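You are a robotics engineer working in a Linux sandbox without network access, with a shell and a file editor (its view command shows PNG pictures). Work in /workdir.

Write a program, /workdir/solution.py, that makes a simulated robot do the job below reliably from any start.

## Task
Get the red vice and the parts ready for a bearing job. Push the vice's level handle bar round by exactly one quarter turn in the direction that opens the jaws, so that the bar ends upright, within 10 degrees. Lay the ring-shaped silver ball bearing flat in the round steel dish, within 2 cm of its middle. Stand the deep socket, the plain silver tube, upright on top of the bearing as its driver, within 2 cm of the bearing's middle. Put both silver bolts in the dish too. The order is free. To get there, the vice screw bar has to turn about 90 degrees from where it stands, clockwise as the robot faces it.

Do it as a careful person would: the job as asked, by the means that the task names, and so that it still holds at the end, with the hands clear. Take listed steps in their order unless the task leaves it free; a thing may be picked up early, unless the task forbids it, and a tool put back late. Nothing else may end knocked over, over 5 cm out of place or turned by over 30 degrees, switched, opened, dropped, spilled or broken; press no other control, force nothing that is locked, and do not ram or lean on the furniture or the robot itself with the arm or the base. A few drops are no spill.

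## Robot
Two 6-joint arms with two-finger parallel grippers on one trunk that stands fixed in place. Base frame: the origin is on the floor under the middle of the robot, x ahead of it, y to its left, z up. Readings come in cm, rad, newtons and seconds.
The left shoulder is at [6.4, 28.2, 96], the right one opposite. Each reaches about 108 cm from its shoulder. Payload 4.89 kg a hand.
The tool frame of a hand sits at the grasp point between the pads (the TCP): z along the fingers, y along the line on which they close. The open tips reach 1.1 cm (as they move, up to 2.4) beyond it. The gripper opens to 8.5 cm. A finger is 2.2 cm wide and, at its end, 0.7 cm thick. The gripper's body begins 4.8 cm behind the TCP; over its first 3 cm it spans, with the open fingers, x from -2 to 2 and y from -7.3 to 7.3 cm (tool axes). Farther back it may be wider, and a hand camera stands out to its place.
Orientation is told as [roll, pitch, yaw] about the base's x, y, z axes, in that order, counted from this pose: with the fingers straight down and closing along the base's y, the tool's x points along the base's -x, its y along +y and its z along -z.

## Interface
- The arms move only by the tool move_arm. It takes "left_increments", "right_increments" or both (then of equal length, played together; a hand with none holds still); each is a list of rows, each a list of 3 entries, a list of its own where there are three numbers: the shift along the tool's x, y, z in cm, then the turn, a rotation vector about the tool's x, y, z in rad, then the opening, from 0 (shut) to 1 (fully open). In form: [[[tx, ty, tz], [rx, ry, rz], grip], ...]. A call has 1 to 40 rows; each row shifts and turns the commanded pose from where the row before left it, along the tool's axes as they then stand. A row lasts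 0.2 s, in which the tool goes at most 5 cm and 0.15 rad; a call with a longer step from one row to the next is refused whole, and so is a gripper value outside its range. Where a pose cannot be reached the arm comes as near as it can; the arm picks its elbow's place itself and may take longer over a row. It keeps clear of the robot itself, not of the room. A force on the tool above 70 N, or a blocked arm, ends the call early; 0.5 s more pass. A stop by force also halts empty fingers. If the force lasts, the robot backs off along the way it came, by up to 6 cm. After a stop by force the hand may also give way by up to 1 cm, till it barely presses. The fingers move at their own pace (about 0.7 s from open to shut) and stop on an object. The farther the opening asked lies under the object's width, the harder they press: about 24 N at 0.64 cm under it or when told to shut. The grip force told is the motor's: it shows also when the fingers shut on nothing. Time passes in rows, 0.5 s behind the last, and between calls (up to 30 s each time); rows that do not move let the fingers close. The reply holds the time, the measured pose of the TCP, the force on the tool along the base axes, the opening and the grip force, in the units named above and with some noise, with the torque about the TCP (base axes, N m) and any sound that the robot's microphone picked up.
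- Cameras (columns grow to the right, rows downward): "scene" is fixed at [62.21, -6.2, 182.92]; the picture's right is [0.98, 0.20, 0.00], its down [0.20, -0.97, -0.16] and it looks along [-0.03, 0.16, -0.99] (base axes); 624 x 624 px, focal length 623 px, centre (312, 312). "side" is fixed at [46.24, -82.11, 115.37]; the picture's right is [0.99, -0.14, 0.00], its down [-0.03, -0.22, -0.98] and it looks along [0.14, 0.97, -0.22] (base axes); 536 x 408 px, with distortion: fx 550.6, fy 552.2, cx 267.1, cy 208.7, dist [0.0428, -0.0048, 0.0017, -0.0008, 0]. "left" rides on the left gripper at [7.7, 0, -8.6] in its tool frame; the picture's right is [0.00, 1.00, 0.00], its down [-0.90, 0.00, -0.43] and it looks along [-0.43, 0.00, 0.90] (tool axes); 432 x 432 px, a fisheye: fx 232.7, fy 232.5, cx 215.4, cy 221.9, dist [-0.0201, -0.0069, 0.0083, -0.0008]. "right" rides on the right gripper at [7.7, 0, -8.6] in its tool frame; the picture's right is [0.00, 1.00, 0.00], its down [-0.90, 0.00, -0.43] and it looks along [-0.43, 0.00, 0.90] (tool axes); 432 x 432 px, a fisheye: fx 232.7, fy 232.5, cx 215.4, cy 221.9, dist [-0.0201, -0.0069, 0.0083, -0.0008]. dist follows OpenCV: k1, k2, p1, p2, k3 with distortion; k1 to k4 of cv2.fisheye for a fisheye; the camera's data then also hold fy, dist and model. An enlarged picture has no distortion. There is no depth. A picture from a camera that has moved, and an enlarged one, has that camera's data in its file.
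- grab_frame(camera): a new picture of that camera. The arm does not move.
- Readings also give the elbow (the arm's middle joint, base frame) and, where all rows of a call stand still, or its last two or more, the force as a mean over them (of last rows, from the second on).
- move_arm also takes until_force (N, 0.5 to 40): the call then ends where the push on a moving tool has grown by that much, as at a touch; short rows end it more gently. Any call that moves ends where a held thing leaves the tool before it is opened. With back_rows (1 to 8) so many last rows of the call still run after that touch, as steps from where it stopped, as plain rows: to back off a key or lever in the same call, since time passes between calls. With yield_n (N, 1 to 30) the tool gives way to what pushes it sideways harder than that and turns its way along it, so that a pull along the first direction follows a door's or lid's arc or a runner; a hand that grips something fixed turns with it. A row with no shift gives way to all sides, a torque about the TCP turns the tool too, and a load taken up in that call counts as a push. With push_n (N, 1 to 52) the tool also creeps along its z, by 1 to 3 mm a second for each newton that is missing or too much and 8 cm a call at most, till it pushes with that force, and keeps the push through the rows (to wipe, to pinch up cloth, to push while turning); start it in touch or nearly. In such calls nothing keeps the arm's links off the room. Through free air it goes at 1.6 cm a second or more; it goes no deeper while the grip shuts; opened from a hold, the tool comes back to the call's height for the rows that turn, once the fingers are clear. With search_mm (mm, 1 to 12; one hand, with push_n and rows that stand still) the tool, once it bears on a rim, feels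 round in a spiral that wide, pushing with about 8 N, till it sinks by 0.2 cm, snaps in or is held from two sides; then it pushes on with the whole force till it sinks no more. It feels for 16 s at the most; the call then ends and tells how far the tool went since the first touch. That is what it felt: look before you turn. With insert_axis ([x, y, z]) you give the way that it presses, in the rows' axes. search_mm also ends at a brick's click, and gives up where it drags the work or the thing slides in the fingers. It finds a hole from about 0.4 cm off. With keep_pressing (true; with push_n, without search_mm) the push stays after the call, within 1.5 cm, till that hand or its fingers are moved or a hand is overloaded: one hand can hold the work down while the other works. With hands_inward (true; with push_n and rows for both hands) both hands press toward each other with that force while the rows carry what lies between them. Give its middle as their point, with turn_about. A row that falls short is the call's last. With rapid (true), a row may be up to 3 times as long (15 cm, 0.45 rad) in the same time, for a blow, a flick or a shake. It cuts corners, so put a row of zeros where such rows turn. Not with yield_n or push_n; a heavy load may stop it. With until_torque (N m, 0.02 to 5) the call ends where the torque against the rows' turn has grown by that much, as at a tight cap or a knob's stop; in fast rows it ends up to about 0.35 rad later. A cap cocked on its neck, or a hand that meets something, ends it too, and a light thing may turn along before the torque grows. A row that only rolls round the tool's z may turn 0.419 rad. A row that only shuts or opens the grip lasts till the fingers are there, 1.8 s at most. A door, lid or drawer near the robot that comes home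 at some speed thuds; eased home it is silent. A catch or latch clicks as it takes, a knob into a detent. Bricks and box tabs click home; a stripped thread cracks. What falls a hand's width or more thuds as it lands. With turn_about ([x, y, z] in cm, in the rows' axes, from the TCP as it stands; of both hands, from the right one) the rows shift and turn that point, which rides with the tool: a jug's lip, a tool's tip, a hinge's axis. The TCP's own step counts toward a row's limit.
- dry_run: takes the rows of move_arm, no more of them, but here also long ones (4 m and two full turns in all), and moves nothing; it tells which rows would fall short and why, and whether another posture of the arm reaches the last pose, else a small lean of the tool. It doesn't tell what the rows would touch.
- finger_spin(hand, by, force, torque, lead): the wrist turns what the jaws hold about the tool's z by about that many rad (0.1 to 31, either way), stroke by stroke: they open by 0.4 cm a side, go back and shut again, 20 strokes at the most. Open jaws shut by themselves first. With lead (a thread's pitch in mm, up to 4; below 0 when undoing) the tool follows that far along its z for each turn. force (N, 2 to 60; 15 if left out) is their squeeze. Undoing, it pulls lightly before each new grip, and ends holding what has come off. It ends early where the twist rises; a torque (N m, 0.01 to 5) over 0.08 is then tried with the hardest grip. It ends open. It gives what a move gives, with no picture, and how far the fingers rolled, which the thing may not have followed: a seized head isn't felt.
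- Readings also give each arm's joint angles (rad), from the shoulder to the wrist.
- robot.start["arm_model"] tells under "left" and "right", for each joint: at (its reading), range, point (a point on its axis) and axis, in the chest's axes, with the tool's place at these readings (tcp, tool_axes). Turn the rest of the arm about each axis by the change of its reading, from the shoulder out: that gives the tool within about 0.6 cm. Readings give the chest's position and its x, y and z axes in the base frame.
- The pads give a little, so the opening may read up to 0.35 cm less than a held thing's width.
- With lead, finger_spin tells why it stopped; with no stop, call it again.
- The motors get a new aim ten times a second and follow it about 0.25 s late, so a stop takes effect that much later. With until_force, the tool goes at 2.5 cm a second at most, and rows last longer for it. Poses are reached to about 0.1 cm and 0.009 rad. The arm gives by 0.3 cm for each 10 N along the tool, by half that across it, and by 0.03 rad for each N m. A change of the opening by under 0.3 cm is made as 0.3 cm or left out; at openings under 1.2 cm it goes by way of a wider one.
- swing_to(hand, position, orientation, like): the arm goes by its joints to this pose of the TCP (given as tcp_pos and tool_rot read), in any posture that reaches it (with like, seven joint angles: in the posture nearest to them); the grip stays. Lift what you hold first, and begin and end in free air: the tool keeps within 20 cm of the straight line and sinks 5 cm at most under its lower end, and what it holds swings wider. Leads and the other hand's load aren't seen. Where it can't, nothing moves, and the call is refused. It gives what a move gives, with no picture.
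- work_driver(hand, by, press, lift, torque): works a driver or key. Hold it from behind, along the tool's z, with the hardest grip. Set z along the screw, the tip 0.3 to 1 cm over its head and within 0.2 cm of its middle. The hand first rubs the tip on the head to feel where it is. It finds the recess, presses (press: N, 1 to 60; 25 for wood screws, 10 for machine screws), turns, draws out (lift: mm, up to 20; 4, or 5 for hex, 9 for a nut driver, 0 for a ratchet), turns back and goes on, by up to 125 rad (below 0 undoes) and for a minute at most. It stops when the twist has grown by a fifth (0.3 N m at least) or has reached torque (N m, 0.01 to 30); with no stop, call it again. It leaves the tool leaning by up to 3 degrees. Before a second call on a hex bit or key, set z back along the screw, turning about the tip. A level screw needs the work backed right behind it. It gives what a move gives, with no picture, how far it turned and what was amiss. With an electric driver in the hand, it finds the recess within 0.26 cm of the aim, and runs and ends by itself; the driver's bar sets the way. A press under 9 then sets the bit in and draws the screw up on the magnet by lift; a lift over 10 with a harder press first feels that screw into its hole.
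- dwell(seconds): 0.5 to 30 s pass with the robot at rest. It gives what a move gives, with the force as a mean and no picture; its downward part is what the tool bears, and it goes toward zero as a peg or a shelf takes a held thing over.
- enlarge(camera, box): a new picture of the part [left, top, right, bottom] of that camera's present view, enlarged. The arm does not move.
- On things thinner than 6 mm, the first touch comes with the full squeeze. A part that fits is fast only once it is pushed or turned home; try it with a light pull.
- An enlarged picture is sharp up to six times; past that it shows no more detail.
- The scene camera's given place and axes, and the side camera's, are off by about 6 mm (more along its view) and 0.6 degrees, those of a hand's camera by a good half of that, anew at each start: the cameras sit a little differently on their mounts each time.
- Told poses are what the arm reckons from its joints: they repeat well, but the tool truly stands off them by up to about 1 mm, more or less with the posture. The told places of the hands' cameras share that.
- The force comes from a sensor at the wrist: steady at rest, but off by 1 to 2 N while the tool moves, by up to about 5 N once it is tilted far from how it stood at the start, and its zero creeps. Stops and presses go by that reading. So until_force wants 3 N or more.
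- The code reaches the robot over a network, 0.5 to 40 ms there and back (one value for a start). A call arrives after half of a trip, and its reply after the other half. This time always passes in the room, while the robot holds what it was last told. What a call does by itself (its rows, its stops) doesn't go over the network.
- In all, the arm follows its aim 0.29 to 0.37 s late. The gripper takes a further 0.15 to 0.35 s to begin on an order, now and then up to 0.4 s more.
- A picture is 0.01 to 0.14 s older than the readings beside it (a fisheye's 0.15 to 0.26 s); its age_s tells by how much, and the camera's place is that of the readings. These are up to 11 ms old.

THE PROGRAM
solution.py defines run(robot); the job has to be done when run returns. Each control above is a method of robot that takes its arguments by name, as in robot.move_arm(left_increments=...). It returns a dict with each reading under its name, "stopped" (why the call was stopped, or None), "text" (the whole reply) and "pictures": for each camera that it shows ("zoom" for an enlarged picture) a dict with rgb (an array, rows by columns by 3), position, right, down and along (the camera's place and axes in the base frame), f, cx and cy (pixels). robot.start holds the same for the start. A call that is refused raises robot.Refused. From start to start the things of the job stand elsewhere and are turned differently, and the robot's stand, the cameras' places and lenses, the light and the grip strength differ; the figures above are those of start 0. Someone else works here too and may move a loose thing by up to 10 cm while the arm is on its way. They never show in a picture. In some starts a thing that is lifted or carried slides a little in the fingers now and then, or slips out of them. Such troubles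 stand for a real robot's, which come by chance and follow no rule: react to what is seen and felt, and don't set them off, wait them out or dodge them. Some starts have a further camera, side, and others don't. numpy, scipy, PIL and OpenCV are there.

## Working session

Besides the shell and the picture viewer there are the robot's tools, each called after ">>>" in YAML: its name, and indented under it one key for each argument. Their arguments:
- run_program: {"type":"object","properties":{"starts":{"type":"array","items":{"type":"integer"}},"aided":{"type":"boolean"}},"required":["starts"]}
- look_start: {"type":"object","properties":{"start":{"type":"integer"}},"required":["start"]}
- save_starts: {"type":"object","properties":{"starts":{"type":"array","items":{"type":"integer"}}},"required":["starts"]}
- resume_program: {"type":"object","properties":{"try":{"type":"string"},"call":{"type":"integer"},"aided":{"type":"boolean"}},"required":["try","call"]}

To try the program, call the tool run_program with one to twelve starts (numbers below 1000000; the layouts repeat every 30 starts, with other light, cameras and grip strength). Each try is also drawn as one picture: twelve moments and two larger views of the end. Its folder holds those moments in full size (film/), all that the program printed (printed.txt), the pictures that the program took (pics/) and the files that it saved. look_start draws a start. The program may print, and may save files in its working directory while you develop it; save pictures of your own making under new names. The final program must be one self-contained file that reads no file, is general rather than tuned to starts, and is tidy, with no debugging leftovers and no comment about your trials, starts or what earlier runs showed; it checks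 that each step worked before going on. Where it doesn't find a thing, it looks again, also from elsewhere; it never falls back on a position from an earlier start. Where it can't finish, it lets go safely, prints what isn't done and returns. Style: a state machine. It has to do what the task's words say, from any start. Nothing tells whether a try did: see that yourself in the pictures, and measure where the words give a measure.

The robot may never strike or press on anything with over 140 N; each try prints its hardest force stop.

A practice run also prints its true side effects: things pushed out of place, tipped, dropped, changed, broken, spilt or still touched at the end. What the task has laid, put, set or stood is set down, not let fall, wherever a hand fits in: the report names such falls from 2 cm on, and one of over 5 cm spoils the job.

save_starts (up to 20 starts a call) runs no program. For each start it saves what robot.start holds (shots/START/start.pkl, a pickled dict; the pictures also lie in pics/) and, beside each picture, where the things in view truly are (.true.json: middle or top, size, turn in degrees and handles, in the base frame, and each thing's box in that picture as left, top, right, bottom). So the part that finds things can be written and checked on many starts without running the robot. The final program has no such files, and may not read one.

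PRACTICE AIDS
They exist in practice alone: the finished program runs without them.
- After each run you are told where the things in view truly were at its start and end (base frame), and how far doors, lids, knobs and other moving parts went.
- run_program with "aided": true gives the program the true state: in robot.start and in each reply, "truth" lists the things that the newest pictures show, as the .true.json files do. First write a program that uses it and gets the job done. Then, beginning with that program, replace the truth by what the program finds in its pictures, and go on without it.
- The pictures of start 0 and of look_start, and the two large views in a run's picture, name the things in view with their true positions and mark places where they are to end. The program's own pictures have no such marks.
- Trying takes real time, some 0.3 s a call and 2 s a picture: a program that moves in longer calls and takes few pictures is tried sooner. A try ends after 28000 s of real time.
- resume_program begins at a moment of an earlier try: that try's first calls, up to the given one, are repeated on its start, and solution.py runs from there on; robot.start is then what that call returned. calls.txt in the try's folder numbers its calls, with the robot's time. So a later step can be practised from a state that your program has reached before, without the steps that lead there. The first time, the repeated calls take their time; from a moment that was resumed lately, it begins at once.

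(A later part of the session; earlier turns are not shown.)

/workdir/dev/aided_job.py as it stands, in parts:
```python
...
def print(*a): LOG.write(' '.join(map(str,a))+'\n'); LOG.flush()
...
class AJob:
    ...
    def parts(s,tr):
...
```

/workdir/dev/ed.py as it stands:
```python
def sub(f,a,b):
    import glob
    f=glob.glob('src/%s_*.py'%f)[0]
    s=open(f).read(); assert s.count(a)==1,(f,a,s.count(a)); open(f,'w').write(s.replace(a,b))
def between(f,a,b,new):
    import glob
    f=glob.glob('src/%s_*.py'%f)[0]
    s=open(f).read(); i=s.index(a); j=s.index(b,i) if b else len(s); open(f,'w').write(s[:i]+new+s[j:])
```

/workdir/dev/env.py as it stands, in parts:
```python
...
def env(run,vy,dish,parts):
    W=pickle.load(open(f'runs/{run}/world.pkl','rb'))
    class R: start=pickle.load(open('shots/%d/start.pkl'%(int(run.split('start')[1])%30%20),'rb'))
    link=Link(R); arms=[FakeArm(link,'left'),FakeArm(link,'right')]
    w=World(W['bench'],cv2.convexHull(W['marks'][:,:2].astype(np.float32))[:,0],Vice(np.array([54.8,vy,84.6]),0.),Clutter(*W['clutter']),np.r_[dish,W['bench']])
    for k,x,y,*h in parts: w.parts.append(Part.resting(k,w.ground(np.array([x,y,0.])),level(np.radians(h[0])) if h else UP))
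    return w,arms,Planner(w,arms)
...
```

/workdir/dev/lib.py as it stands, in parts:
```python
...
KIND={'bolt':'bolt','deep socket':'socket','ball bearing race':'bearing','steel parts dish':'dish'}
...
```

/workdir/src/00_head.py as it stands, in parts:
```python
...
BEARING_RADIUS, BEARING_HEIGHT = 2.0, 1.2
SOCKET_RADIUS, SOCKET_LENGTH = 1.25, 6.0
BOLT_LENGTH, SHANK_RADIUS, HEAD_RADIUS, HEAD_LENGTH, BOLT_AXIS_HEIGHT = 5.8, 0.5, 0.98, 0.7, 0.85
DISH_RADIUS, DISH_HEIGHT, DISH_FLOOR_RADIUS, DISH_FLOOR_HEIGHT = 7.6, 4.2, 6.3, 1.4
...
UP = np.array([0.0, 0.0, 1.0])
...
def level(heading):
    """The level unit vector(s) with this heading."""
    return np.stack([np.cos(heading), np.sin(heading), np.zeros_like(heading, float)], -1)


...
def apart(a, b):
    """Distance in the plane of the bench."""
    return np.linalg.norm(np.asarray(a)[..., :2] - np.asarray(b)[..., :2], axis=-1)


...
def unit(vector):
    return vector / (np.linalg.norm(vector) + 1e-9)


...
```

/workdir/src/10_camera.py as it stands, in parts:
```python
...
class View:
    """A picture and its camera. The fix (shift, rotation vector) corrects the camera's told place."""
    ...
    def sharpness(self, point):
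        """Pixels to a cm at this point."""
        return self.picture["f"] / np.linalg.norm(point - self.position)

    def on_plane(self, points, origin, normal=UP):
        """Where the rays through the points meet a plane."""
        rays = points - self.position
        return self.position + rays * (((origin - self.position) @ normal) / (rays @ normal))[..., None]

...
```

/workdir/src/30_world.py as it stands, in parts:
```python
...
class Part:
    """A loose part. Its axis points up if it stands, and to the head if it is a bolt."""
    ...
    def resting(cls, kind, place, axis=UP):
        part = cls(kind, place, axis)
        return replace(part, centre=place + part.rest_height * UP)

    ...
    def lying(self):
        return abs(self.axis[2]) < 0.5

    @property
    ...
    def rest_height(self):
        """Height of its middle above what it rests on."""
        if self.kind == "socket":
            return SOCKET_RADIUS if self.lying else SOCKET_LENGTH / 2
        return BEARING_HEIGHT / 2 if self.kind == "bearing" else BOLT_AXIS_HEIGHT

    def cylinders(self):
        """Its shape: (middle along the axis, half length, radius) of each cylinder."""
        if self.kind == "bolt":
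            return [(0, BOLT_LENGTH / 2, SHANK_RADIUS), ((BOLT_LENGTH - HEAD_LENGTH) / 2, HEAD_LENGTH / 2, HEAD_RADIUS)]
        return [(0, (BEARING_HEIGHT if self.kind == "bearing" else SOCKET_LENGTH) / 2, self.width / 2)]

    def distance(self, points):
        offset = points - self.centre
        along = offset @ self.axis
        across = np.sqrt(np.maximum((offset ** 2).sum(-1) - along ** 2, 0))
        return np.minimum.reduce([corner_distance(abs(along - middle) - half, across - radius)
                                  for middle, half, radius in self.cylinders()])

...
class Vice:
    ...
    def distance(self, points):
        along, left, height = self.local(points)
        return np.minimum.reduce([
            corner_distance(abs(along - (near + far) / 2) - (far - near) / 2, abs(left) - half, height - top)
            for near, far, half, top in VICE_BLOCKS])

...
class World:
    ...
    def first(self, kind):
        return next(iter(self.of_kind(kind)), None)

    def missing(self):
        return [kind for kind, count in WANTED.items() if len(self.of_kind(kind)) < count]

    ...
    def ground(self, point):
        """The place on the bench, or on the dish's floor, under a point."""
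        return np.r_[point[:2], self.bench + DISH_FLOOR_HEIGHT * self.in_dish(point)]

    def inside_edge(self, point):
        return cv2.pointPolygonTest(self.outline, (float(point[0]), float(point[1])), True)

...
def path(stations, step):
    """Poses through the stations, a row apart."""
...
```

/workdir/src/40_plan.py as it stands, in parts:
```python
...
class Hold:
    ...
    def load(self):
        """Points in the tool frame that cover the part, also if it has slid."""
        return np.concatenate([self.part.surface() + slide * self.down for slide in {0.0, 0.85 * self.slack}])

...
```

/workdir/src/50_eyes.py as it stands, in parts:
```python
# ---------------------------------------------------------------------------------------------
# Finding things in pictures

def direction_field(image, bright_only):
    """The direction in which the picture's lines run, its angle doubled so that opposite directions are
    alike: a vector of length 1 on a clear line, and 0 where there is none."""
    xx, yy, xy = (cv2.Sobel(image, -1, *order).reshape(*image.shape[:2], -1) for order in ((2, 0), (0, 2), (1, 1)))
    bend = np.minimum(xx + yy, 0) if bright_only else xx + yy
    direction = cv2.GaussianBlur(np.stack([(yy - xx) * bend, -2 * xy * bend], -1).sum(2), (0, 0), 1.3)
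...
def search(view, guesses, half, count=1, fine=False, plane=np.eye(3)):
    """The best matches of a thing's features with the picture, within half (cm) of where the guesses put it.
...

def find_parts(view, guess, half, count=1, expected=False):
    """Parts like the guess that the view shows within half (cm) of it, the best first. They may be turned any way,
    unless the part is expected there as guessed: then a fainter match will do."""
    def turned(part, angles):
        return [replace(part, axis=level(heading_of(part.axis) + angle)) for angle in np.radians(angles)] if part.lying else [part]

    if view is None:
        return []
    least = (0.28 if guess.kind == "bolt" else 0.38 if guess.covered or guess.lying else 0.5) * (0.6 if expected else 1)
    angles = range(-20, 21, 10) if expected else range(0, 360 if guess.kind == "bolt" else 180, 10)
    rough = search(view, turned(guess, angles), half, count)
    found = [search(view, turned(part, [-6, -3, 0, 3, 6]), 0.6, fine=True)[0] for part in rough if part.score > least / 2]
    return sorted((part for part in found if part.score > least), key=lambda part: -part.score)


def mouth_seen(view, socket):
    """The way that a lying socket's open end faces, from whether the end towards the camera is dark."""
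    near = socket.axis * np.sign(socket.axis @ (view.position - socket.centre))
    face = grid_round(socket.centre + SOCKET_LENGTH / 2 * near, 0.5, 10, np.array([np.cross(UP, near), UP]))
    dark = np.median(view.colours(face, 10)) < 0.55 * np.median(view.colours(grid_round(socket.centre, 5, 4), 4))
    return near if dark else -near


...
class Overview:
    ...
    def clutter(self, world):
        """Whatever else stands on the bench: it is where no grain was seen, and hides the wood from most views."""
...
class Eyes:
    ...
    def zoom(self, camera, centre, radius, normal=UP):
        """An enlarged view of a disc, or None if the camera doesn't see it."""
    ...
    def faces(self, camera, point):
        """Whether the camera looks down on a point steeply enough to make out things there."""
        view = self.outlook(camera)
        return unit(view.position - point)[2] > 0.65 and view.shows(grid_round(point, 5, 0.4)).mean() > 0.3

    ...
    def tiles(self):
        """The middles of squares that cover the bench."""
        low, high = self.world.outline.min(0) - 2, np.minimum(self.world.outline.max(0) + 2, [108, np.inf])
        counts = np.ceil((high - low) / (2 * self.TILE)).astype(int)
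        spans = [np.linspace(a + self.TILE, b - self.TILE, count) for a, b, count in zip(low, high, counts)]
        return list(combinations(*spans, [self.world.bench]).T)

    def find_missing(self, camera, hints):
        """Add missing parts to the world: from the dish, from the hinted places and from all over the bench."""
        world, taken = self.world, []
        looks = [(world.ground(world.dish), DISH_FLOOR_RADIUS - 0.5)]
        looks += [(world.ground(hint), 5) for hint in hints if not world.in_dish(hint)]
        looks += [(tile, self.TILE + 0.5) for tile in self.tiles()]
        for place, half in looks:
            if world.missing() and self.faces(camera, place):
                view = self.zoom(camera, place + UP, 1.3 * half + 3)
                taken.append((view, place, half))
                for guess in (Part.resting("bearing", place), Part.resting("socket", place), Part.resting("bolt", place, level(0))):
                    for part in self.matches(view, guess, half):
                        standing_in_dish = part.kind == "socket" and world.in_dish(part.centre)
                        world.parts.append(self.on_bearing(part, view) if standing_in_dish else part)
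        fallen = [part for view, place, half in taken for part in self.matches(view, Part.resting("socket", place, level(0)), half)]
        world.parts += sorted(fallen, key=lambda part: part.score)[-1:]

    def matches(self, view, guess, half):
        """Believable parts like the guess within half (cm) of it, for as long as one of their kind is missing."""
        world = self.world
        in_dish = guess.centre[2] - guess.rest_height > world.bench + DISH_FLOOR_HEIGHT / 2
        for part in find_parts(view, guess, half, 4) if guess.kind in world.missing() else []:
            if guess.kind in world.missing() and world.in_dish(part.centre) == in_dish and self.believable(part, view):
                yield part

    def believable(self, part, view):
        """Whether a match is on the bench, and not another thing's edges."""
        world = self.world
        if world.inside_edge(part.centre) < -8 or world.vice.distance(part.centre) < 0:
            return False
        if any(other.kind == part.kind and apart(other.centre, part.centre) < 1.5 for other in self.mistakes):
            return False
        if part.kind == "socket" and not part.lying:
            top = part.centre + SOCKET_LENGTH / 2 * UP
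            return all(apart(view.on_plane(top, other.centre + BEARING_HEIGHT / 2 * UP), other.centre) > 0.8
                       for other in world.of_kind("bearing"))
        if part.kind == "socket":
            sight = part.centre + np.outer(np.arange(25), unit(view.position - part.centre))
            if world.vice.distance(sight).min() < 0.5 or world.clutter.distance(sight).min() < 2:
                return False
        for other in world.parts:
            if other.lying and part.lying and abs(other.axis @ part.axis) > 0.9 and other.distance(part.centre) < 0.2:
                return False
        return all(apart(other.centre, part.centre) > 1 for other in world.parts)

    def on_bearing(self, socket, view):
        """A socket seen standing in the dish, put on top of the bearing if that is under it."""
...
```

```bash
cd /workdir; cat src/60_job.py
```

```text
# ---------------------------------------------------------------------------------------------
# The job

WORK_AREA = np.array([85.0, 2.0, 80.0]), (30, 42)  # where the cameras look for a bench: middle, half sides
LOOKOUTS = [[66, 26, 114, 0, -0.4, 0], [78, 14, 112, 0, -0.2, -1.4],  # poses of the left hand, mirrored for the right
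            [76, 12, 112, 0, -0.5, 1.4], [70, 42, 117, 0, -0.4, 0]]
BAR_LEVER, BAR_PITCH = 6.0, np.radians(-65)  # the shut fingers push this far from the hub, leaning so
MOST_MOVES = 30


class Job:
    """The state machine. Each state is a method that returns the next state, or None at the end."""

    def __init__(self, robot):
        self.robot, self.world = robot, World()
        link = Link(robot)
        self.arms = [Arm(link, "left"), Arm(link, "right")]
        self.eyes, self.planner = Eyes(robot, self.arms, self.world), Planner(self.world, self.arms)
        self.calibration, self.shots, self.marks = None, [], None
        self.bench_felt = self.bar_upright = self.holding = False
        self.move, self.misses, self.tries = None, [], Counter()

    def run(self):
        state = self.calibrate
        while state:
            try:
                state = state()
            except Exception as error:  # a refused call or anything unforeseen: still let go safely and report
                print(f"Stopped in state {state.__name__}: {error!r}")
                state = self.finish if self.may_try("error", 1) else None

    def may_try(self, step, times):
        self.tries[step] += 1
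        return self.tries[step] <= times

    # Moving about

    def go(self, arm, goal, load=None):
        """Take the hand to a pose by a clear way. Returns why it didn't get there, or None."""
        way = self.planner.route(arm, arm.pose, goal, round(arm.width, 1), load)
        return "no way" if way is None else arm.move(*way, step=4.0 if load is None else 2.5)

    def park(self):
        """Take both hands up and out of the scene camera's way."""
        for arm in self.arms:
            if np.allclose(arm.pose, arm.park, atol=0.5):
                continue
            if self.world.clutter is None or self.go(arm, arm.park):
                raised = arm.pose
                raised[2] = max(raised[2], arm.park[2])
                arm.move(raised)
                arm.move(arm.park)

    def viewpoints(self):
        """The names of cameras that stand ready to look at the bench: the scene's, then each hand's at its lookouts."""
        self.park()
        yield "scene"
        for arm in self.arms:
            arm.open_to(FULL_OPENING)
            for pose in LOOKOUTS:
                if not arm.move(np.multiply(pose, [1, arm.side, 1, 1, 1, arm.side])):
                    yield arm.name
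            self.park()

    # States: getting to know the bench

    def calibrate(self):
        """Look at the bench with every camera and bring the cameras into agreement."""
        self.shots = [(camera, self.eyes.grab(camera)) for camera in self.viewpoints()]
        centre, half = WORK_AREA
        zooms = [self.eyes.zoom("scene", centre + [x, y, 0], 15) for x in (-14, 10) for y in (-24, 0, 24)]
        shots = self.shots[1:] + [("scene", view.picture) for view in zooms if view]
        self.calibration = Calibration(shots, centre, half)
        if self.calibration.pairs and self.adopt_calibration(None):
            return self.find_vice
        return self.calibrate if self.may_try("calibrate", 2) else self.finish

    def adopt_calibration(self, height):
        self.marks = self.calibration.solve(height)
        if len(self.marks) < 200:
            return False
        self.eyes.fixes = {camera: self.calibration.fix(camera) for camera in Calibration.CAMERAS}
        self.world.bench = self.calibration.height
        self.world.outline = cv2.convexHull(self.marks[:, :2].astype(np.float32))[:, 0]
        return True

    def find_vice(self):
        """Find the vice and the dish, and map whatever else stands on the bench."""
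        world = self.world
        overview = Overview([self.eyes.view_of(*shot) for shot in self.shots], self.marks)
        red = overview.red_middle()
        world.vice = None if red is None else self.first_found(lambda camera: self.eyes.vice_near(camera, red))
        world.dish = self.first_found(self.eyes.find_dish)
        if world.vice is None or world.dish is None:
            return self.calibrate if self.may_try("calibrate", 2) else self.finish
        if world.clutter is None:
            world.clutter = overview.clutter(world)
        return self.turn_bar if self.bench_felt else self.survey

    def first_found(self, look):
        return next((found for found in map(look, self.viewpoints()) if found is not None), None)

    def feel_bench(self):
        """Touch a free place of the bench lightly: that tells its height better than the pictures do."""
        arm = self.planner.dish_arm()
        places, _ = self.planner.free_places([arm], 12, self.marks.mean(0))
        poses = np.c_[places + tip_reach(0) * UP, np.zeros((len(places), 2)), heading_of(places - arm.base)]
        costs = self.planner.costs(arm, poses, 0)
        if not np.isfinite(costs).any() or not self.may_try("feel", 3):
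            return self.finish
        pose = poses[np.argmin(costs + 0.1 * np.arange(len(poses)))]
        arm.open_to(0)
        touched = not self.go(arm, moved(pose, HOVER * UP)) and self.lower(arm, pose, 1.5, 1.5)
        height = arm.pose[2] - tip_reach(0)
        arm.move(moved(arm.pose, HOVER * UP))
        if not touched or abs(height - self.world.bench) > 1.0 or not self.adopt_calibration(height):
            self.planner.failures.append(pose)
            return self.survey
        self.bench_felt = True
        return self.find_vice

    def lower(self, arm, pose, above, below):
        """Go down, slowly from a little above the pose to a little below it. Returns whether the tool met something."""
        stopped = (arm.move(moved(pose, above * UP), step=0.5, touch=5)
                   or arm.move(moved(pose, -below * UP), step=0.1, touch=4))
        return stopped is not None and "force" in stopped

    # States: the vice

    def bar_pose(self, angle, push, back=0.0, off=0.0):
        """The shut fingers against the bar's right or lower half, to push it clockwise (1) or back (-1)."""
        vice = self.world.vice
        pose = np.array([0, 0, 0, 0, BAR_PITCH, vice.heading])
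        point = vice.bar_point(angle, -BAR_LEVER, push * (BAR_RADIUS + 1.2 + off))
        return moved(pose, point + axes_of(pose)[:, 2] * (1.4 - tip_reach(0) - back))

    def turn_bar(self):
        """Look at the bar from the front, and push it round by what it lacks of upright."""
        arm, vice = self.arms[0], self.world.vice
        shift = 2 * (self.tries["bar"] % 3 - 1) * level(vice.heading + np.pi / 2) * (self.tries["bar"] > 1)
        lookout = np.r_[vice.centre - 10 * level(vice.heading) + 9 * UP + shift, 0, -0.9, vice.heading]
        if np.linalg.norm(arm.pose[:3] - lookout[:3]) > 25:
            self.park()
            self.go(arm, moved(lookout, 10 * UP))
        arm.move(lookout)
        arm.open_to(FULL_OPENING)
        seen = self.eyes.bar_seen(arm.name)
        self.bar_upright = seen is not None and abs(seen.angle - np.pi / 2) < np.radians(4.5)
        if self.bar_upright or not self.may_try("bar", 5):
            arm.move(moved(lookout, 10 * UP))
            return self.survey
        if seen is not None:
            start, end, push = seen.angle, np.pi / 2, np.sign(np.pi / 2 - seen.angle)
            arm.open_to(0)
            if not (arm.move(self.bar_pose(start, push, 4, 2)) or arm.move(self.bar_pose(start, push, 0, 1.5), step=0.5, touch=10)):
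                arm.move(*[self.bar_pose(angle, push) for angle in np.linspace(start, end, 13)], step=0.5, touch=35)
                reached = np.clip(self.finger_angle(arm, push), min(start, end), max(start, end))
                arm.move(self.bar_pose(reached, push, 0, 1.5), step=1)
            arm.move(moved(arm.pose, -4 * axes_of(arm.pose)[:, 2]), step=2)
        return self.turn_bar

    def finger_angle(self, arm, push):
        """The angle of the bar that the fingers would touch where they are."""
        angles = np.radians(np.arange(-30, 150))
        return min(angles, key=lambda angle: np.linalg.norm(self.bar_pose(angle, push)[:3] - arm.pose[:3]))

    # States: the parts

    def survey(self):
        """Find the dish and every part afresh, with more cameras as long as something is missing."""
        world = self.world
        self.park()
        hints, dish = [part.centre for part in world.parts], None
        world.parts = []
        for camera in self.viewpoints():
            dish = self.eyes.find_dish(camera) if dish is None else dish
            if dish is not None:
                world.dish = dish
                self.eyes.find_missing(camera, hints)
                if not world.missing():
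                    break
        if dish is None:
            return self.survey if self.may_try("dish", 1) else self.finish
        return self.choose if self.bench_felt else self.feel_bench

    def bearing_laid(self):
        world, bearing = self.world, self.world.first("bearing")
        return (bearing is not None and apart(bearing.centre, world.dish) < 1.5
                and all(bolt.distance(bearing.centre) > BEARING_RADIUS - 0.5 for bolt in world.of_kind("bolt")))

    def socket_stood(self):
        socket = self.world.first("socket")
        return (self.bearing_laid() and socket is not None and not socket.lying
                and apart(socket.centre, self.world.first("bearing").centre) < 1.3)

    def waiting(self):
        """The bolts and the bearing, as far as they aren't in their places. A bolt must leave the bearing room."""
        world, laid = self.world, self.bearing_laid()
        middle = world.ground(world.dish) + BEARING_HEIGHT / 2 * UP
        bolts = [bolt for bolt in world.of_kind("bolt")
                 if not world.in_dish(bolt.centre) or (not laid and bolt.distance(middle) < BEARING_RADIUS + 0.1)]
        return bolts if laid else bolts + world.of_kind("bearing")

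    def moves(self):
        """The moves that would get the job on, the most useful first; None for each that can't be made."""
        world, planner, waiting = self.world, self.planner, self.waiting()
        sockets = [] if self.socket_stood() else world.of_kind("socket")
        last = sockets if self.bearing_laid() else []
        yield from (planner.plan(socket, False) for socket in sockets if waiting and world.in_dish(socket.centre))
        yield from (planner.plan(part, True) for part in waiting or last)
        for part in waiting or last:
            others = [other for other in world.parts if other is not part and (waiting or other.kind != "bearing")]
            for in_the_way in [[other] for other in others] + [others]:
                if planner.without(*in_the_way).plan(part, True) and self.may_try("clear", 5):
                    yield from (planner.plan(other, False) for other in in_the_way)
        yield from (planner.plan(socket, True) for socket in last if waiting)

    def choose(self):
        self.move = next(filter(None, self.moves()), None)
        return self.approach if self.move and self.may_try("move", MOST_MOVES) else self.finish

    def approach(self):
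        """Bring the open fingers above the part and correct the grasp by a close look."""
        move, arm, part = self.move, self.move.arm, self.move.part
        if any(not np.allclose(other.pose, other.park, atol=0.5) for other in self.arms if other is not arm):
            self.park()
        arm.open_to(move.opening)
        if self.go(arm, moved(move.grasp, HOVER * UP)):
            self.planner.failures.append(move.grasp)
            return self.survey
        view = self.eyes.zoom(arm.name, part.centre, 6.5)
        seen = next(iter(find_parts(view, part, 2, expected=True)), None)
        if seen is None:  # trust the survey only if it has shown the part here again since a look failed
            return self.grasp if self.misses_at(part) else self.missed()
        self.world.parts[self.world.parts.index(part)] = seen
        if move.stand_up:
            seen.mouth = mouth_seen(view, seen)
            if seen.mouth @ level(move.grasp[5]) > 0 and self.may_try("mouth", 4):
                return self.choose
        turn = wrapped(heading_of(seen.axis) - heading_of(part.axis)) if part.lying else 0.0
        if apart(seen.centre, part.centre) > 1.0 or abs(turn) > 0.2:
            return self.choose
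        move.part = seen
        move.grasp = np.r_[seen.centre + Rotation.from_euler("z", turn).apply(move.grasp[:3] - part.centre),
                           move.grasp[3:] + [0, 0, turn]]
        move.hold = replace(move.hold, part=Hold.taken(seen, move.grasp).part)
        return self.grasp

    def grasp(self):
        """Go down round the part, shut the fingers and lift it."""
        move, arm = self.move, self.move.arm
        arm.move(moved(move.grasp, HOVER * UP))
        arm.move(move.grasp, step=0.5, touch=6)
        if arm.pose[2] < move.grasp[2] + 0.35:
            arm.open_to(0)
            if abs(arm.width - move.part.width) < 0.4:
                self.world.parts.remove(move.part)
                self.holding = True
                arm.move(move.hold.lifted(move.grasp), step=1)
                return self.carry
            arm.open_to(move.opening)
        arm.move(moved(arm.pose, HOVER * UP), step=1.5)
        return self.missed()

    def misses_at(self, part):
        return sum(other.kind == part.kind and apart(other.centre, part.centre) < 1 for other in self.misses)

    def missed(self):
        """The part wasn't where it had been seen. If that keeps happening at one place, the match there is false."""
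        part = self.move.part
        self.planner.failures.append(self.move.grasp)
        self.misses.append(part)
        if self.misses_at(part) > 3:
            self.eyes.mistakes.append(part)
        return self.survey

    def still_held(self):
        self.holding = self.holding and self.move.arm.width > self.move.part.width - 0.45
        return self.holding

    def carry(self):
        """Carry the part low to above its place."""
        move = self.move
        stopped = self.still_held() and self.go(move.arm, move.hold.lifted(move.place), move.hold.load())
        if stopped:
            self.robot.dwell(seconds=1.0)
            move.arm.open_to(0)
        if not self.still_held():
            return self.recover
        if stopped:
            self.planner.failures.append(move.place)
            return self.replan
        return self.aim if move.to_dish else self.set_down

    def aim(self):
        """From above the dish, look where it and the bearing are now, and correct the set-down."""
        move, world = self.move, self.world
        view = self.eyes.zoom(move.arm.name, world.dish + 2 * UP, 9)
        dish = self.eyes.dish_near(view, world.dish, 1.5, 0.18)
        if dish is None:
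            dish = self.eyes.dish_near(self.eyes.zoom(move.arm.name, world.dish + 2 * UP, 18), world.dish, 11, 0.25)
        if dish is None:
            move.to_dish = False
            return self.replan
        shift = dish - world.dish
        for part in world.parts:
            if world.in_dish(part.centre):
                part.centre = part.centre + shift
        world.dish = dish
        if np.linalg.norm(shift) > 1.5:
            return self.replan
        if move.part.kind == "socket":
            bearing = world.first("bearing")
            seen = next(iter(find_parts(view, bearing, 1.0, expected=True)), bearing)
            shift = shift + seen.centre - bearing.centre
            bearing.centre = seen.centre
        move.place = moved(move.place, shift)
        return self.set_down

    def replan(self):
        """Find another place for the held part, on the bench if it doesn't work out in the dish."""
        move = self.move
        move.replans += 1
        move.to_dish = move.to_dish and move.replans <= 2
        if move.replans > 6:
            return self.finish
        move.place, _ = self.planner.set_down(move.arm, move.hold, move.to_dish, move.arm.pose)
        return self.replan if move.place is None else self.carry

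    def set_down(self):
        """Lower the part till it touches, and let go if it does so at the right height."""
        move, arm = self.move, self.move.arm
        arm.move(np.r_[move.place[:2], arm.pose[2], move.place[3:]])
        touched = self.lower(arm, move.place, 1.2 + 0.8 * move.hold.slack, 0.9)
        if not touched:
            arm.open_to(0)
        if not self.still_held():
            return self.recover
        if not touched or arm.pose[2] > move.place[2] + max(1.6, move.hold.slack):
            self.planner.failures.append(move.place)
            arm.move(move.hold.lifted(move.place), step=1)
            move.to_dish = False
            return self.replan
        self.release()
        return self.survey

    def release(self):
        move, arm = self.move, self.move.arm
        self.world.parts.append(move.hold.part_at(arm.pose))
        arm.open_to(move.part.width + RELEASE_PLAY)
        self.holding = False
        arm.move(moved(arm.pose, HOVER * UP), step=1)

    def recover(self):
        """The part has slipped out: get clear of it, and look for it under the hand first."""
        arm = self.move.arm
        self.world.parts.append(self.move.hold.part_at(arm.pose))
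        arm.move(moved(arm.pose, HOVER * UP), step=1.5)
        return self.survey

    def finish(self):
        """Put down whatever is still held, clear the hands and tell what isn't done."""
        world = self.world
        if self.holding:
            self.move.arm.move(moved(self.move.arm.pose, -30 * UP), step=0.3, touch=4)
            self.release()
        self.park()
        known = world.dish is not None
        checks = {"the vice's bar upright": self.bar_upright,
                  "both bolts in the dish": sum(world.in_dish(bolt.centre) for bolt in world.of_kind("bolt")) == 2,
                  "the bearing in the middle of the dish": known and self.bearing_laid(),
                  "the socket upright on the bearing": known and self.socket_stood()}
        undone = [name for name, done in checks.items() if not done]
        print("Not done: " + "; ".join(undone) + "." if undone else "The job is done.")
        return None


def run(robot):
    Job(robot).run()
```

```bash
cd /workdir; cat dev/trace.py dev/inj_drop.py dev/dishpics.py dev/brief.py dev/ed.py dev/env.py dev/build.sh; ls; ls dev
```

```text
# ---- development tracing ----
import pickle, time, traceback
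_LOG=open('log.txt','w'); _PICS=[]; _T0=time.process_time(); _STATE=['']
def _p(*a): _LOG.write(' '.join(map(str,a))+'\n'); _LOG.flush()
def _r(x): return np.round(np.array(x,float),2).tolist()
def _d(p):
    if p is None: return 'None'
    if isinstance(p,Part): return '%s%s h%d s%.2f'%(p.kind+'~'*int(p.lying and p.kind=='socket'),_r(p.centre),np.degrees(heading_of(p.axis)),p.score)
    if isinstance(p,Vice): return 'vice%s h%.1f a%.1f s%.2f'%(_r(p.centre),np.degrees(p.heading),np.degrees(p.angle),p.score)
    if isinstance(p,Dish): return 'dish%s s%.2f'%(_r(p.centre),p.score)
    return str(p)
def _truth(tr): return ' '.join('%s%s y%d t%d'%(t['name'][-6:],t['centre'],t['yaw'],t['tilt']) for t in tr or [] if t['name'] in('bolt','deep socket','ball bearing race','steel parts dish'))
class _Robot:
    def __init__(s,r): s.r=r; s.start=r.start; s.Refused=r.Refused; s.job=None; s.truth=None
    def __getattr__(s,name):
        def call(**kw):
            out=getattr(s.r,name)(**kw)
            if name in('grab_frame','enlarge'):
                s.truth=out.get('truth')
                _PICS.append(dict(name=_STATE[0]+'_'+kw['camera'],cam=kw['camera'],pic=list(out['pictures'].values())[0],truth=s.truth,fix=s.job.eyes.fixes[kw['camera']],read={k:v for k,v in s.job.arms[0].link.reading.items() if k not in('pictures','truth','text','arm_model')}))
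            if name=='move_arm' and 'out of reach' in out['text']: _p('    REACH',[l for l in out['text'].split('\n') if 'out of reach' in l][0][:200])
            return out
        return call
_move=Arm.move
def _mv(self,*goals,**kw):
    st=_move(self,*goals,**kw)
    if st: _p('    stop',self.name,st.replace('the force on the tool changed by as much as was asked','TOUCH')[:70],'err',_r(self.pose-goals[-1])[:3],'w',self.width,'F',_r(self.force))
    return st
Arm.move=_mv
_search=search
def search(view,guesses,half,count=1,fine=False,plane=np.eye(3)):
    f=_search(view,guesses,half,count,fine,plane)
    if fine or f[0].score>.15 and not isinstance(f[0],Part): _p('      pic%d'%(len(_PICS)-1),'fine' if fine else 'rough',_d(f[0]))
    return f
def _wrap(name):
    f=getattr(Job,name)
    def g(self):
        _STATE[0]=name
        try: nxt=f(self)
        except Exception: _p('    EXC',traceback.format_exc()); raise
        w=self.world; x=''
        if name=='calibrate' or name=='feel_bench': x='bench %.2f marks %d'%(w.bench,len(self.marks))
        if name=='find_vice': x=_d(w.vice)+' dish %s'%_r(w.dish)
        if name=='survey': x='dish%s '%_r(w.dish[:2])+' '.join(map(_d,w.parts))
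        if name in('choose','replan') and self.move: m=self.move; x='%s %s %s %s open %.1f -> %s cost %.1f'%(m.arm.name,_d(m.part),'DISH' if m.to_dish else 'bench',_r(m.grasp),m.opening,_r(m.place) if m.place is not None else None,m.cost)
        if name in('approach','aim'): x=_d(self.move.part)+' | truth '+_truth(self.robot.truth)
        if name=='grasp': x='w %.2f'%self.move.arm.width
        _p('%s>%s'%(name,getattr(nxt,'__name__',None)),'[%d cpu %d]'%(self.arms[0].link.reading['time_s'],time.process_time()-_T0),x)
        return nxt
    g.__name__=name; setattr(Job,name,g)
#INJECT
for _n in 'calibrate find_vice feel_bench turn_bar survey choose approach grasp carry aim replan set_down recover finish'.split(): _wrap(_n)
def run(robot):
    r=_Robot(robot); j=r.job=Job(r)
    try: j.run()
    finally:
        pickle.dump(_PICS,open('pics.pkl','wb')); w=j.world
        pickle.dump(dict(marks=j.marks,shots=j.shots,fixes=j.eyes.fixes,bench=w.bench,clutter=w.clutter and (w.clutter.corner,w.clutter.distances.astype(np.float32))),open('world.pkl','wb'))
_KINDS=['bolt','bearing','bearing','socket','socket']; _RANGE=(0,5.5)
_carry=Job.carry
def _drop(self):
    m=self.move
    if not hasattr(self,'inj'):
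        rng=np.random.default_rng(int(self.robot.start['pictures']['scene']['rgb'][::9,::9].sum())+_SEED)
        k=_KINDS[rng.integers(len(_KINDS))]; self.inj=[k,rng.integers(WANTED[k]),rng.uniform(*_RANGE)]; _p('    INJ',self.inj)
    if m.to_dish and m.part.kind==self.inj[0] and self.still_held():
        self.inj[1]-=1
        if self.inj[1]==-1:
            way=path(self.planner.route(m.arm,m.arm.pose,m.hold.lifted(m.place),round(m.arm.width,1),m.hold.load()),.5)
            d=np.array([apart(m.hold.part_at(p).centre,self.world.dish) for p in way]); i=np.argmax(d<=max(self.inj[2],d.min()))
            if m.arm.move(*way[i%4:i+1:4],step=2.5) is None:
                _p('    DROP',_r(m.hold.part_at(m.arm.pose).centre)); m.arm.open_to(m.part.width+1); m.arm.open_to(0)
    return _carry(self)
Job.carry=_drop
_survey=Job.survey
def _sv(self):
    n=_survey(self); _p('      true',_truth(self.robot.truth)); return n
Job.survey=_sv
_SEED=0
import sys; sys.path.insert(0,'dev')
from lib import *
import cv2,re
g=load('00','10','30'); globals().update(g)
ims=[]
for r in sorted(glob.glob('runs/'+sys.argv[1])):
    P=pickle.load(open(f'{r}/pics.pkl','rb')); L=open(f'{r}/log.txt').read()
    if 'DROP' not in L: continue
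    i=int(re.search(r'pic(\d+)',L[L.index('DROP'):]).group(1))+1
    p=P[i]; im=cv2.resize(p['pic']['rgb'],(320,320),interpolation=cv2.INTER_AREA); cv2.putText(im,r[-2:],(5,20),0,.7,(255,255,0),2); ims.append(im)
mont(ims,'/tmp/c.png',4)
import sys,glob,re
for d in sorted(glob.glob('runs/'+sys.argv[1])):
    L=[l.rstrip() for l in open(d+'/log.txt') if not l.startswith('      pic')]
    out=[]
    for l in L:
        if l.startswith('    stop'):
            if 'TOUCH' in l: out.append('T%s'%re.search(r'err \[.*?, .*?, (.*?)\]',l).group(1))
            else: out.append('<'+('slip' if 'held thing' in l else l[9:90])+'>')
        elif l.startswith('    '): out.append('<'+l[4:60]+'>')
        else:
            st,nx=l.split()[0].split('>'); w=l.split()
            if st in('choose','replan') and nx!='finish': out.append('| %s%s %s %s %s'%('RE'*(st=='replan'),w[4][0],re.match(r'[a-z~]+',w[5]).group(),'DISH' if 'DISH' in l else 'bench',w[-1]))
            elif st in('calibrate','feel_bench'): out.append('%s(%s)'%(st[:4],w[5]))
            elif (st,nx) in(('approach','survey'),('approach','choose'),('grasp','survey'),('carry','replan'),('aim','replan'),('set_down','replan'),('set_down','recover'),('choose','finish'),('replan','finish'),('turn_bar','turn_bar'),('survey','survey')) or st=='finish': out.append(st+'>'+nx+(' '.join(w[1:4]) if st=='finish' else ''))
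            elif st=='survey' and l.count(' s0.')!=4: out.append('MISSING')
    print(d[5:],' '.join(out)); print('   ',open(d+'/printed.txt').read().strip()[-300:])
def sub(f,a,b):
    import glob
    f=glob.glob('src/%s_*.py'%f)[0]
    s=open(f).read(); assert s.count(a)==1,(f,a,s.count(a)); open(f,'w').write(s.replace(a,b))
def between(f,a,b,new):
    import glob
    f=glob.glob('src/%s_*.py'%f)[0]
    s=open(f).read(); i=s.index(a); j=s.index(b,i) if b else len(s); open(f,'w').write(s[:i]+new+s[j:])
import sys; sys.path.insert(0,'dev')
from lib import *
import cv2
G=load('00','10','30','40','50','60'); globals().update(G)
class FakeArm(Arm):
    pose=None
def env(run,vy,dish,parts):
    W=pickle.load(open(f'runs/{run}/world.pkl','rb'))
    class R: start=pickle.load(open('shots/%d/start.pkl'%(int(run.split('start')[1])%30%20),'rb'))
    link=Link(R); arms=[FakeArm(link,'left'),FakeArm(link,'right')]
    w=World(W['bench'],cv2.convexHull(W['marks'][:,:2].astype(np.float32))[:,0],Vice(np.array([54.8,vy,84.6]),0.),Clutter(*W['clutter']),np.r_[dish,W['bench']])
    for k,x,y,*h in parts: w.parts.append(Part.resting(k,w.ground(np.array([x,y,0.])),level(np.radians(h[0])) if h else UP))
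    return w,arms,Planner(w,arms)
def why(arm,w,pose,opening,load=None,ignore=()):
    ok,links=arm.posture(pose[None]); shape=gripper_shape(opening)
    pts=np.r_[pose[:3]+shape[:,:3]@axes_of(pose).T,links[0]]; rad=np.r_[shape[:,3],np.full(links.shape[1],5.)]
    out=[]
    for name,f in [('vice',w.vice.distance),('clutter',w.clutter.distance),('dish',w.dish_distance)]+[(p.kind,p.distance) for p in w.parts if p not in ignore]:
        g=f(pts)-rad; i=g.argmin()
        if g[i]<1.5: out.append('%s %.2f@%s'%(name,g[i],np.round(shape[i,:3],1).tolist() if i<len(shape) else 'link%d'%(i-len(shape))))
    return ('' if ok[0] else 'UNREACH ')+'; '.join(out)
def show(m): return None if m is None else '%s %s %s -> %s cost %.1f'%(m.arm.name,'DISH' if m.to_dish else 'bench',np.round(m.grasp,2).tolist(),np.round(m.place,2).tolist(),m.cost)
#!/bin/bash
# dev/build.sh [inject file]
cd /workdir
if [ -n "$1" ]; then python - "$1" <<'P'
import sys,glob
s=''.join(open(f).read() for f in sorted(glob.glob('src/*.py')))+open('dev/trace.py').read().replace('#INJECT',open(sys.argv[1]).read())
open('solution.py','w').write(s)
P
else cat src/*.py dev/trace.py > solution.py; fi
python -c "import ast;ast.parse(open('solution.py').read())" && echo built
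dev
pics
runs
shots
solution.py
src
start0
a.png
acc.py
aided_job.py
b.png
base.py
brief.py
build.sh
c.png
cal.py
clut.py
core.py
dishpics.py
ed.py
env.py
inj_collect.py
inj_drop.py
lib.py
m0.png
m12.png
m16.png
m4.png
m8.png
marks.py
meas.py
mkfix.py
mont.py
p1.py
p2.py
seq.py
show.py
summ.py
t1.py
t10.py
t11.py
t12.py
t2.py
t20.py
t21.py
t22.py
t23.py
t24.py
t3.py
t4.py
t5.py
t6.py
t7.py
t8.py
t9.py
trace.py
view_tmp.py
```

```bash
cd /workdir; cp -r src /tmp/src_before16; cat dev/lib.py; cat dev/seq.py; cat dev/acc.py; python - <<'E'
import sys; sys.path.insert(0,'dev')
from ed import *
# ---- world
sub('30','''        return abs(self.axis[2]) < 0.5
''','''        return abs(self.axis[2]) < 0.7
''')
sub('30','''        if self.kind == "socket":
            return SOCKET_RADIUS if self.lying else SOCKET_LENGTH / 2
        return BEARING_HEIGHT / 2 if self.kind == "bearing" else BOLT_AXIS_HEIGHT
''','''        _, half, radius = self.cylinders()[0]
        return BOLT_AXIS_HEIGHT if self.kind == "bolt" else half * abs(self.axis[2]) + radius * np.hypot(*self.axis[:2])

    def turned(self, angle):
        return replace(self, axis=Rotation.from_euler("z", angle).apply(self.axis))
''')
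# ---- eyes
between('50','def find_parts(','def mouth_seen','''def find_parts(view, guess, half, count=1, expected=False):
    """Parts like the guess that the view shows within half (cm) of it, the best first. They may be turned any way,
    unless the part is expected there as guessed: then a fainter match will do."""
    def turned(part, angles):
        return [part.turned(angle) for angle in np.radians(angles)] if part.lying else [part]

    if view is None:
        return []
    least = 0.38 if guess.covered or guess.fallen else LEAST_SCORE[guess.kind]
    least *= 0.6 if expected else 1
    rough = search(view, turned(guess, range(-20, 21, 10) if expected else range(0, 360, 10)), half, count)
    found = [search(view, turned(part, [-6, -3, 0, 3, 6]), 0.6, fine=True)[0] for part in rough if part.score > least / 2]
    return sorted((part for part in found if part.score > least), key=lambda part: -part.score)


''')
sub('50','''# Finding things in pictures

''','''# Finding things in pictures

LEAST_SCORE = {"bolt": 0.28, "bearing": 0.45, "socket": 0.52}  # of a match that may be the part
SURE_SCORE = {"bolt": 0.42, "bearing": 0.62, "socket": 0.65}  # of a match that ends the search for it


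''')
between('50','    def find_missing(','    def believable','''    def find_missing(self, camera, hints):
        """Add missing parts to the world: from the dish, from the hinted places and from all over the bench.
        A faint match, or a fallen socket, counts only if nothing better turns up."""
        world, taken, matches = self.world, [], []
        looks = [(world.ground(world.dish), DISH_FLOOR_RADIUS - 0.5)]
        looks += [(world.ground(hint), 5) for hint in hints if not world.in_dish(hint)]
        looks += [(tile, self.TILE + 0.5) for tile in self.tiles()]
        for place, half in looks:
            if world.missing() and self.faces(camera, place):
                view = self.zoom(camera, place + UP, 1.3 * half + 3)
                taken.append((view, place, half))
                for kind, axis in (("bearing", UP), ("socket", UP), ("bolt", level(0))):
                    matches += self.matches(view, Part.resting(kind, place, axis), half)
                    self.adopt([(part, seen_in) for part, seen_in in matches if part.score > SURE_SCORE[part.kind]])
        for view, place, half in taken:
            for lean in [0, 0.25, 0.5] if place[2] > world.bench else [0]:  # in the dish it may lean on something
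                matches += self.matches(view, Part.resting("socket", place, np.array([np.cos(lean), 0, -np.sin(lean)])), half)
        self.adopt(matches)

    def matches(self, view, guess, half):
        """Matches (part, view) within half (cm) of the guess, if a part of its kind is missing."""
        world = self.world
        in_dish = guess.centre[2] - guess.rest_height > world.bench + DISH_FLOOR_HEIGHT / 2
        found = find_parts(view, guess, half, 4) if guess.kind in world.missing() else []
        return [(part, view) for part in found if world.in_dish(part.centre) == in_dish]

    def adopt(self, matches):
        """Take the best believable matches for the missing parts."""
        world = self.world
        for part, view in sorted(matches, key=lambda match: -match[0].score):
            if part.kind in world.missing() and self.believable(part, view):
                standing_in_dish = part.kind == "socket" and not part.lying and world.in_dish(part.centre)
                world.parts.append(self.on_bearing(part, view) if standing_in_dish else part)

''')
E
grep -n "believable" -A22 src/50_eyes.py | tail -30
```

```text
import sys,glob,pickle,time,json,os
sys.path.insert(0,'dev')
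from mont import mont
def load(*mods):
    g={}
    for m in mods:
        f=glob.glob(f'src/{m}_*.py')[0]; exec(compile(open(f).read(),f,'exec'),g)
    return g
import numpy as np
KIND={'bolt':'bolt','deep socket':'socket','ball bearing race':'bearing','steel parts dish':'dish'}
def logs(pat,g):
    for d in sorted(sum([glob.glob('runs/'+p) for p in pat.split(',')],[])):
        if not os.path.exists(d+'/fix.pkl'): continue
        fix=pickle.load(open(d+'/fix.pkl','rb')); L=pickle.load(open(d+'/log.pkl','rb'))
        for i,l in enumerate(L):
            p=np.array(l['pic']['position']); r=l['read']
            if r is None: continue
            cam='scene' if p[2]>150 else min(('left','right'),key=lambda h:np.linalg.norm(p-r[h+'_tcp_pos']))
            if cam!='scene' and np.linalg.norm(p-r[cam+'_tcp_pos'])>13: cam='side'
            l['cam']=cam; l['i']=i; l['run']=d[5:]
            if cam!='side': l['view']=g['View'](l['pic'],fix[cam])
            l['things']=[dict(t,kind=KIND[t['name']]) for t in l['truth'] or [] if t['name'] in KIND]
        yield d[5:],[l for l in L if 'view' in l],fix
import sys; sys.path.insert(0,'dev')
from env import *
RUN={7:'013_start45',12:'013_start17',17:'012_start12'}
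def sim(vy,dish,parts=None,seed=0,verbose=False,run=None):
    rng=np.random.default_rng(seed)
    parts=parts or [('bolt',84,vy-24,rng.uniform(0,360)),('bolt',70,vy-30,rng.uniform(0,360)),('socket',92,vy-32),('bearing',79,vy-33)]
    w,arms,pl=env(run or RUN[vy],vy,dish,parts)
    solid=w.clutter.distances<0; solid[...,23:]=False; w.clutter.distances=ndimage.distance_transform_edt(~solid)-.5
    j=Job.__new__(Job); j.world,j.planner,j.arms,j.tries=w,pl,arms,Counter(); out=[]; t0=time.time()
    while j.choose()==j.approach and len(out)<14:
        m=j.move; out.append('%s%s%s%.0f'%(m.arm.name[0],m.part.kind[:2],'>' if m.to_dish else '_',m.cost))
        if verbose: print(m.part.kind,show(m),'|',why(m.arm,w,m.place,m.part.width+.8,ignore=[m.part]))
        p=m.hold.part_at(m.place); g=w.ground(p.centre)+np.r_[rng.normal(0,.15,2),0]
        if p.kind=='socket' and m.to_dish: g[2]+=1.2
        w.parts[w.parts.index(m.part)]=Part.resting(p.kind,g,level(heading_of(p.axis)+rng.normal(0,.04)) if p.lying else UP)
    ok=j.socket_stood() and not j.waiting()
    return ('ok  ' if ok else 'FAIL')+' '+' '.join(out)+' %.0fs'%(time.time()-t0)
if __name__=='__main__':
    for vy,x,dy in eval(sys.argv[1]): print(vy,x,dy,sim(vy,[x,vy+dy],seed=x+int(dy),verbose=len(sys.argv)>2),flush=True)
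import sys,glob,re,numpy as np
NAME={'bolt':'bolt','bearing':'g race','socket':'socket','socket~':'socket'}
rows=[]
for d in sorted(sum([glob.glob('runs/'+p) for p in sys.argv[1:]],[])):
    L=[l for l in open(d+'/log.txt') if l.startswith(('choose>a','approach>'))]
    for a,b in zip(L,L[1:]):
        if a.startswith('choose') and b.startswith('approach>grasp') and 'truth' in b:
            g=lambda l:re.search(r'([a-z~]+)\[(.*?)\] h(-?\d+) s([\d.]+)',l).groups()
            k,c1,h1,s1=g(a); _,c2,h2,s2=g(b); c1=np.array(eval(c1)); c2=np.array(eval(c2))
            T=[(np.array(eval(c)),int(y)) for c,y in re.findall(NAME[k]+r'\[([^\]]*)\] y(-?\d+)',b.split('truth')[1])]
            if not T: continue
            c,y=min(T,key=lambda t:np.linalg.norm(t[0]-c1)); ax=np.array([np.cos(np.radians(y)),np.sin(np.radians(y))]); nx=ax[::-1]*[-1,1]
            w=lambda h:(int(h)-y)%360-180
            rows.append((k,d[5:],*(round(float(x),2) for x in((c1-c)[:2]@ax,(c1-c)[:2]@nx,(c2-c)[:2]@ax,(c2-c)[:2]@nx)),w(h1),w(h2),float(s1),float(s2)))
for k in NAME:
    R=[r for r in rows if r[0]==k]
    if not R: continue
    A=np.array([r[2:] for r in R]); print(k,len(R),'rms scene along/across, hand along/across',np.sqrt((A[:,:4]**2).mean(0)).round(2),'max',abs(A[:,:4]).max(0),'min scores',A[:,6:].min(0))
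    if k=='bolt': print('  heading err max scene/hand (unflipped)',abs((A[:,4:6]+90)%180-90).max(0),[r for r in R if abs(r[6])>20 or abs(r[7])>20])
266:        """Take the best believable matches for the missing parts."""
267-        world = self.world
268-        for part, view in sorted(matches, key=lambda match: -match[0].score):
269:            if part.kind in world.missing() and self.believable(part, view):
270-                standing_in_dish = part.kind == "socket" and not part.lying and world.in_dish(part.centre)
271-                world.parts.append(self.on_bearing(part, view) if standing_in_dish else part)
272-
273:    def believable(self, part, view):
274-        """Whether a match is on the bench, and not another thing's edges."""
275-        world = self.world
276-        if world.inside_edge(part.centre) < -8 or world.vice.distance(part.centre) < 0:
277-            return False
278-        if any(other.kind == part.kind and apart(other.centre, part.centre) < 1.5 for other in self.mistakes):
279-            return False
280-        if part.kind == "socket" and not part.lying:
281-            top = part.centre + SOCKET_LENGTH / 2 * UP
282-            return all(apart(view.on_plane(top, other.centre + BEARING_HEIGHT / 2 * UP), other.centre) > 0.8
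283-                       for other in world.of_kind("bearing"))
284-        if part.kind == "socket":
285-            sight = part.centre + np.outer(np.arange(25), unit(view.position - part.centre))
286-            if world.vice.distance(sight).min() < 0.5 or world.clutter.distance(sight).min() < 2:
287-                return False
288-        for other in world.parts:
289-            if other.lying and part.lying and abs(other.axis @ part.axis) > 0.9 and other.distance(part.centre) < 0.2:
290-                return False
291-        return all(apart(other.centre, part.centre) > 1 for other in world.parts)
292-
293-    def on_bearing(self, socket, view):
294-        """A socket seen standing in the dish, put on top of the bearing if that is under it."""
295-        world, top = self.world, socket.centre + SOCKET_LENGTH / 2 * UP
```

```bash
cd /workdir; cat > dev/t30.py <<'E'
import sys; sys.path.insert(0,'dev')
from env import *
import re
out=[]
for r in sorted(glob.glob('runs/'+sys.argv[1])):
    P=pickle.load(open(f'{r}/pics.pkl','rb')); L=open(f'{r}/log.txt').read()
    v=re.findall(r'find_vice>.*vice\[(.*?)\] h(\S+).*dish \[(.*?)\]',L)[-1]
    w,arms,pl=env(r[5:],12,eval(v[2])[:2],[]); w.vice=Vice(np.array(eval(v[0])),np.radians(float(v[1])))
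    seen=[]
    for i,p in enumerate(P):
        if not p['name'].startswith('survey') or p['pic']['rgb'].shape[0] in(624,432) and 'model' in p['pic'] or not p['truth']: continue
        if p['cam']!='scene': continue
        view=View(p['pic'],p['fix']); H,W=view.rgb.shape[:2]
        ray=view.axes.T@np.array([(W/2-p['pic']['cx'])/p['pic']['f'],(H/2-p['pic']['cy'])/p['pic']['f'],1]); c=view.on_plane(view.position+ray,w.bench*UP+UP)
        size=W/view.sharpness(c)
        if size<27 or size>40 or any(apart(c,s)<2 for s in seen): continue
        seen.append(c); c[2]=w.bench
        T=[(KIND[t['name']],np.array(t['centre'])) for t in p['truth'] if t['name'] in KIND and KIND[t['name']]!='dish']
        for kind,ax in(('bearing',UP),('socket',UP),('bolt',level(0)),('socket',level(0))):
            for m in find_parts(view,Part.resting(kind,c,ax),9,4):
                if w.in_dish(m.centre) or w.inside_edge(m.centre)<-8 or w.vice.distance(m.centre)<0: continue
                near=[k for k,t in T if apart(t,m.centre)<2.5]
                sight=m.centre+np.outer(np.arange(25),unit(view.position-m.centre))
                print(r[5:],i,kind+'~'*int(m.fallen),'%.2f'%m.score,'TRUE' if kind in near and not m.fallen else 'on-'+near[0] if near else 'FALSE',m.centre[:2].round(0),'vice %.1f clut %.1f dish %.1f'%(w.vice.distance(sight).min(),w.clutter.distance(sight).min(),apart(m.centre,w.dish)),flush=True)
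E
(timeout 570 python dev/t30.py '015_*[0-4]' > /tmp/a.txt 2>&1 &  timeout 570 python dev/t30.py '015_*[5-9]' > /tmp/b.txt 2>&1; wait); cat /tmp/a.txt /tmp/b.txt | grep -v TRUE | sort -k3,3 -k4,4r | awk '{c[$3$5]++; if(c[$3$5]<=12)print}'; cat /tmp/a.txt /tmp/b.txt | grep TRUE | sort -k3,3 -k4,4 | awk '{c[$3]++; if(c[$3]<=5)print}'
```

```text
015_start63 20 socket 0.87 on-bearing [ 73. -30.] vice 29.5 clut 26.9 dish 54.0
015_start69 25 socket 0.87 on-bearing [ 88. -28.] vice 29.5 clut 11.7 dish 34.1
015_start72 26 socket 0.85 on-bearing [83. -0.] vice 13.3 clut 16.2 dish 27.0
015_start64 25 socket 0.84 on-bearing [ 85. -28.] vice 29.4 clut 15.4 dish 33.3
015_start68 20 socket 0.82 on-bearing [ 77. -16.] vice 20.2 clut 22.5 dish 30.6
015_start60 21 socket 0.81 on-bearing [67. -7.] vice 10.9 clut 30.6 dish 25.1
015_start62 27 socket 0.80 on-bearing [83.  4.] vice 8.9 clut 17.1 dish 21.8
015_start68 21 socket 0.79 on-bearing [ 77. -16.] vice 20.2 clut 22.5 dish 30.6
015_start67 20 socket 0.72 on-bearing [ 63. -22.] vice 26.0 clut 37.4 dish 34.0
015_start64 24 socket~ 0.54 FALSE [65. 27.] vice 7.8 clut 1.0 dish 30.1
015_start63 24 socket~ 0.50 FALSE [66. 27.] vice 7.8 clut 1.8 dish 24.5
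015_start63 23 socket~ 0.49 FALSE [66. 27.] vice 7.8 clut 1.8 dish 24.5
015_start63 24 socket~ 0.46 FALSE [63. 44.] vice 20.9 clut 2.4 dish 34.8
015_start67 20 bearing 0.70 TRUE [ 64. -23.] vice 26.2 clut 36.2 dish 33.6
015_start60 21 bearing 0.74 TRUE [68. -7.] vice 11.0 clut 30.7 dish 24.8
015_start62 27 bearing 0.75 TRUE [83.  5.] vice 9.0 clut 16.8 dish 21.5
015_start68 21 bearing 0.76 TRUE [ 77. -16.] vice 20.3 clut 22.6 dish 31.0
015_start72 26 bearing 0.76 TRUE [83. -0.] vice 13.0 clut 16.3 dish 27.2
015_start64 30 bolt 0.32 TRUE [ 96. -17.] vice 26.5 clut 4.8 dish 24.3
015_start63 26 bolt 0.44 TRUE [83. -9.] vice 12.2 clut 16.9 dish 31.0
015_start68 20 bolt 0.47 TRUE [ 76. -25.] vice 29.1 clut 23.7 dish 40.3
015_start68 21 bolt 0.47 TRUE [68. -7.] vice 11.0 clut 31.5 dish 27.3
015_start63 21 bolt 0.49 TRUE [ 73. -11.] vice 10.5 clut 27.3 dish 36.3
015_start60 21 socket 0.67 TRUE [ 68. -17.] vice 19.5 clut 32.8 dish 33.0
015_start62 21 socket 0.67 TRUE [63. -8.] vice 12.3 clut 32.6 dish 42.9
015_start64 26 socket 0.67 TRUE [ 84. -15.] vice 17.8 clut 16.0 dish 20.3
015_start60 20 socket 0.70 TRUE [ 68. -17.] vice 19.5 clut 32.9 dish 33.0
015_start69 26 socket 0.70 TRUE [ 84. -12.] vice 14.8 clut 16.0 dish 18.3
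```

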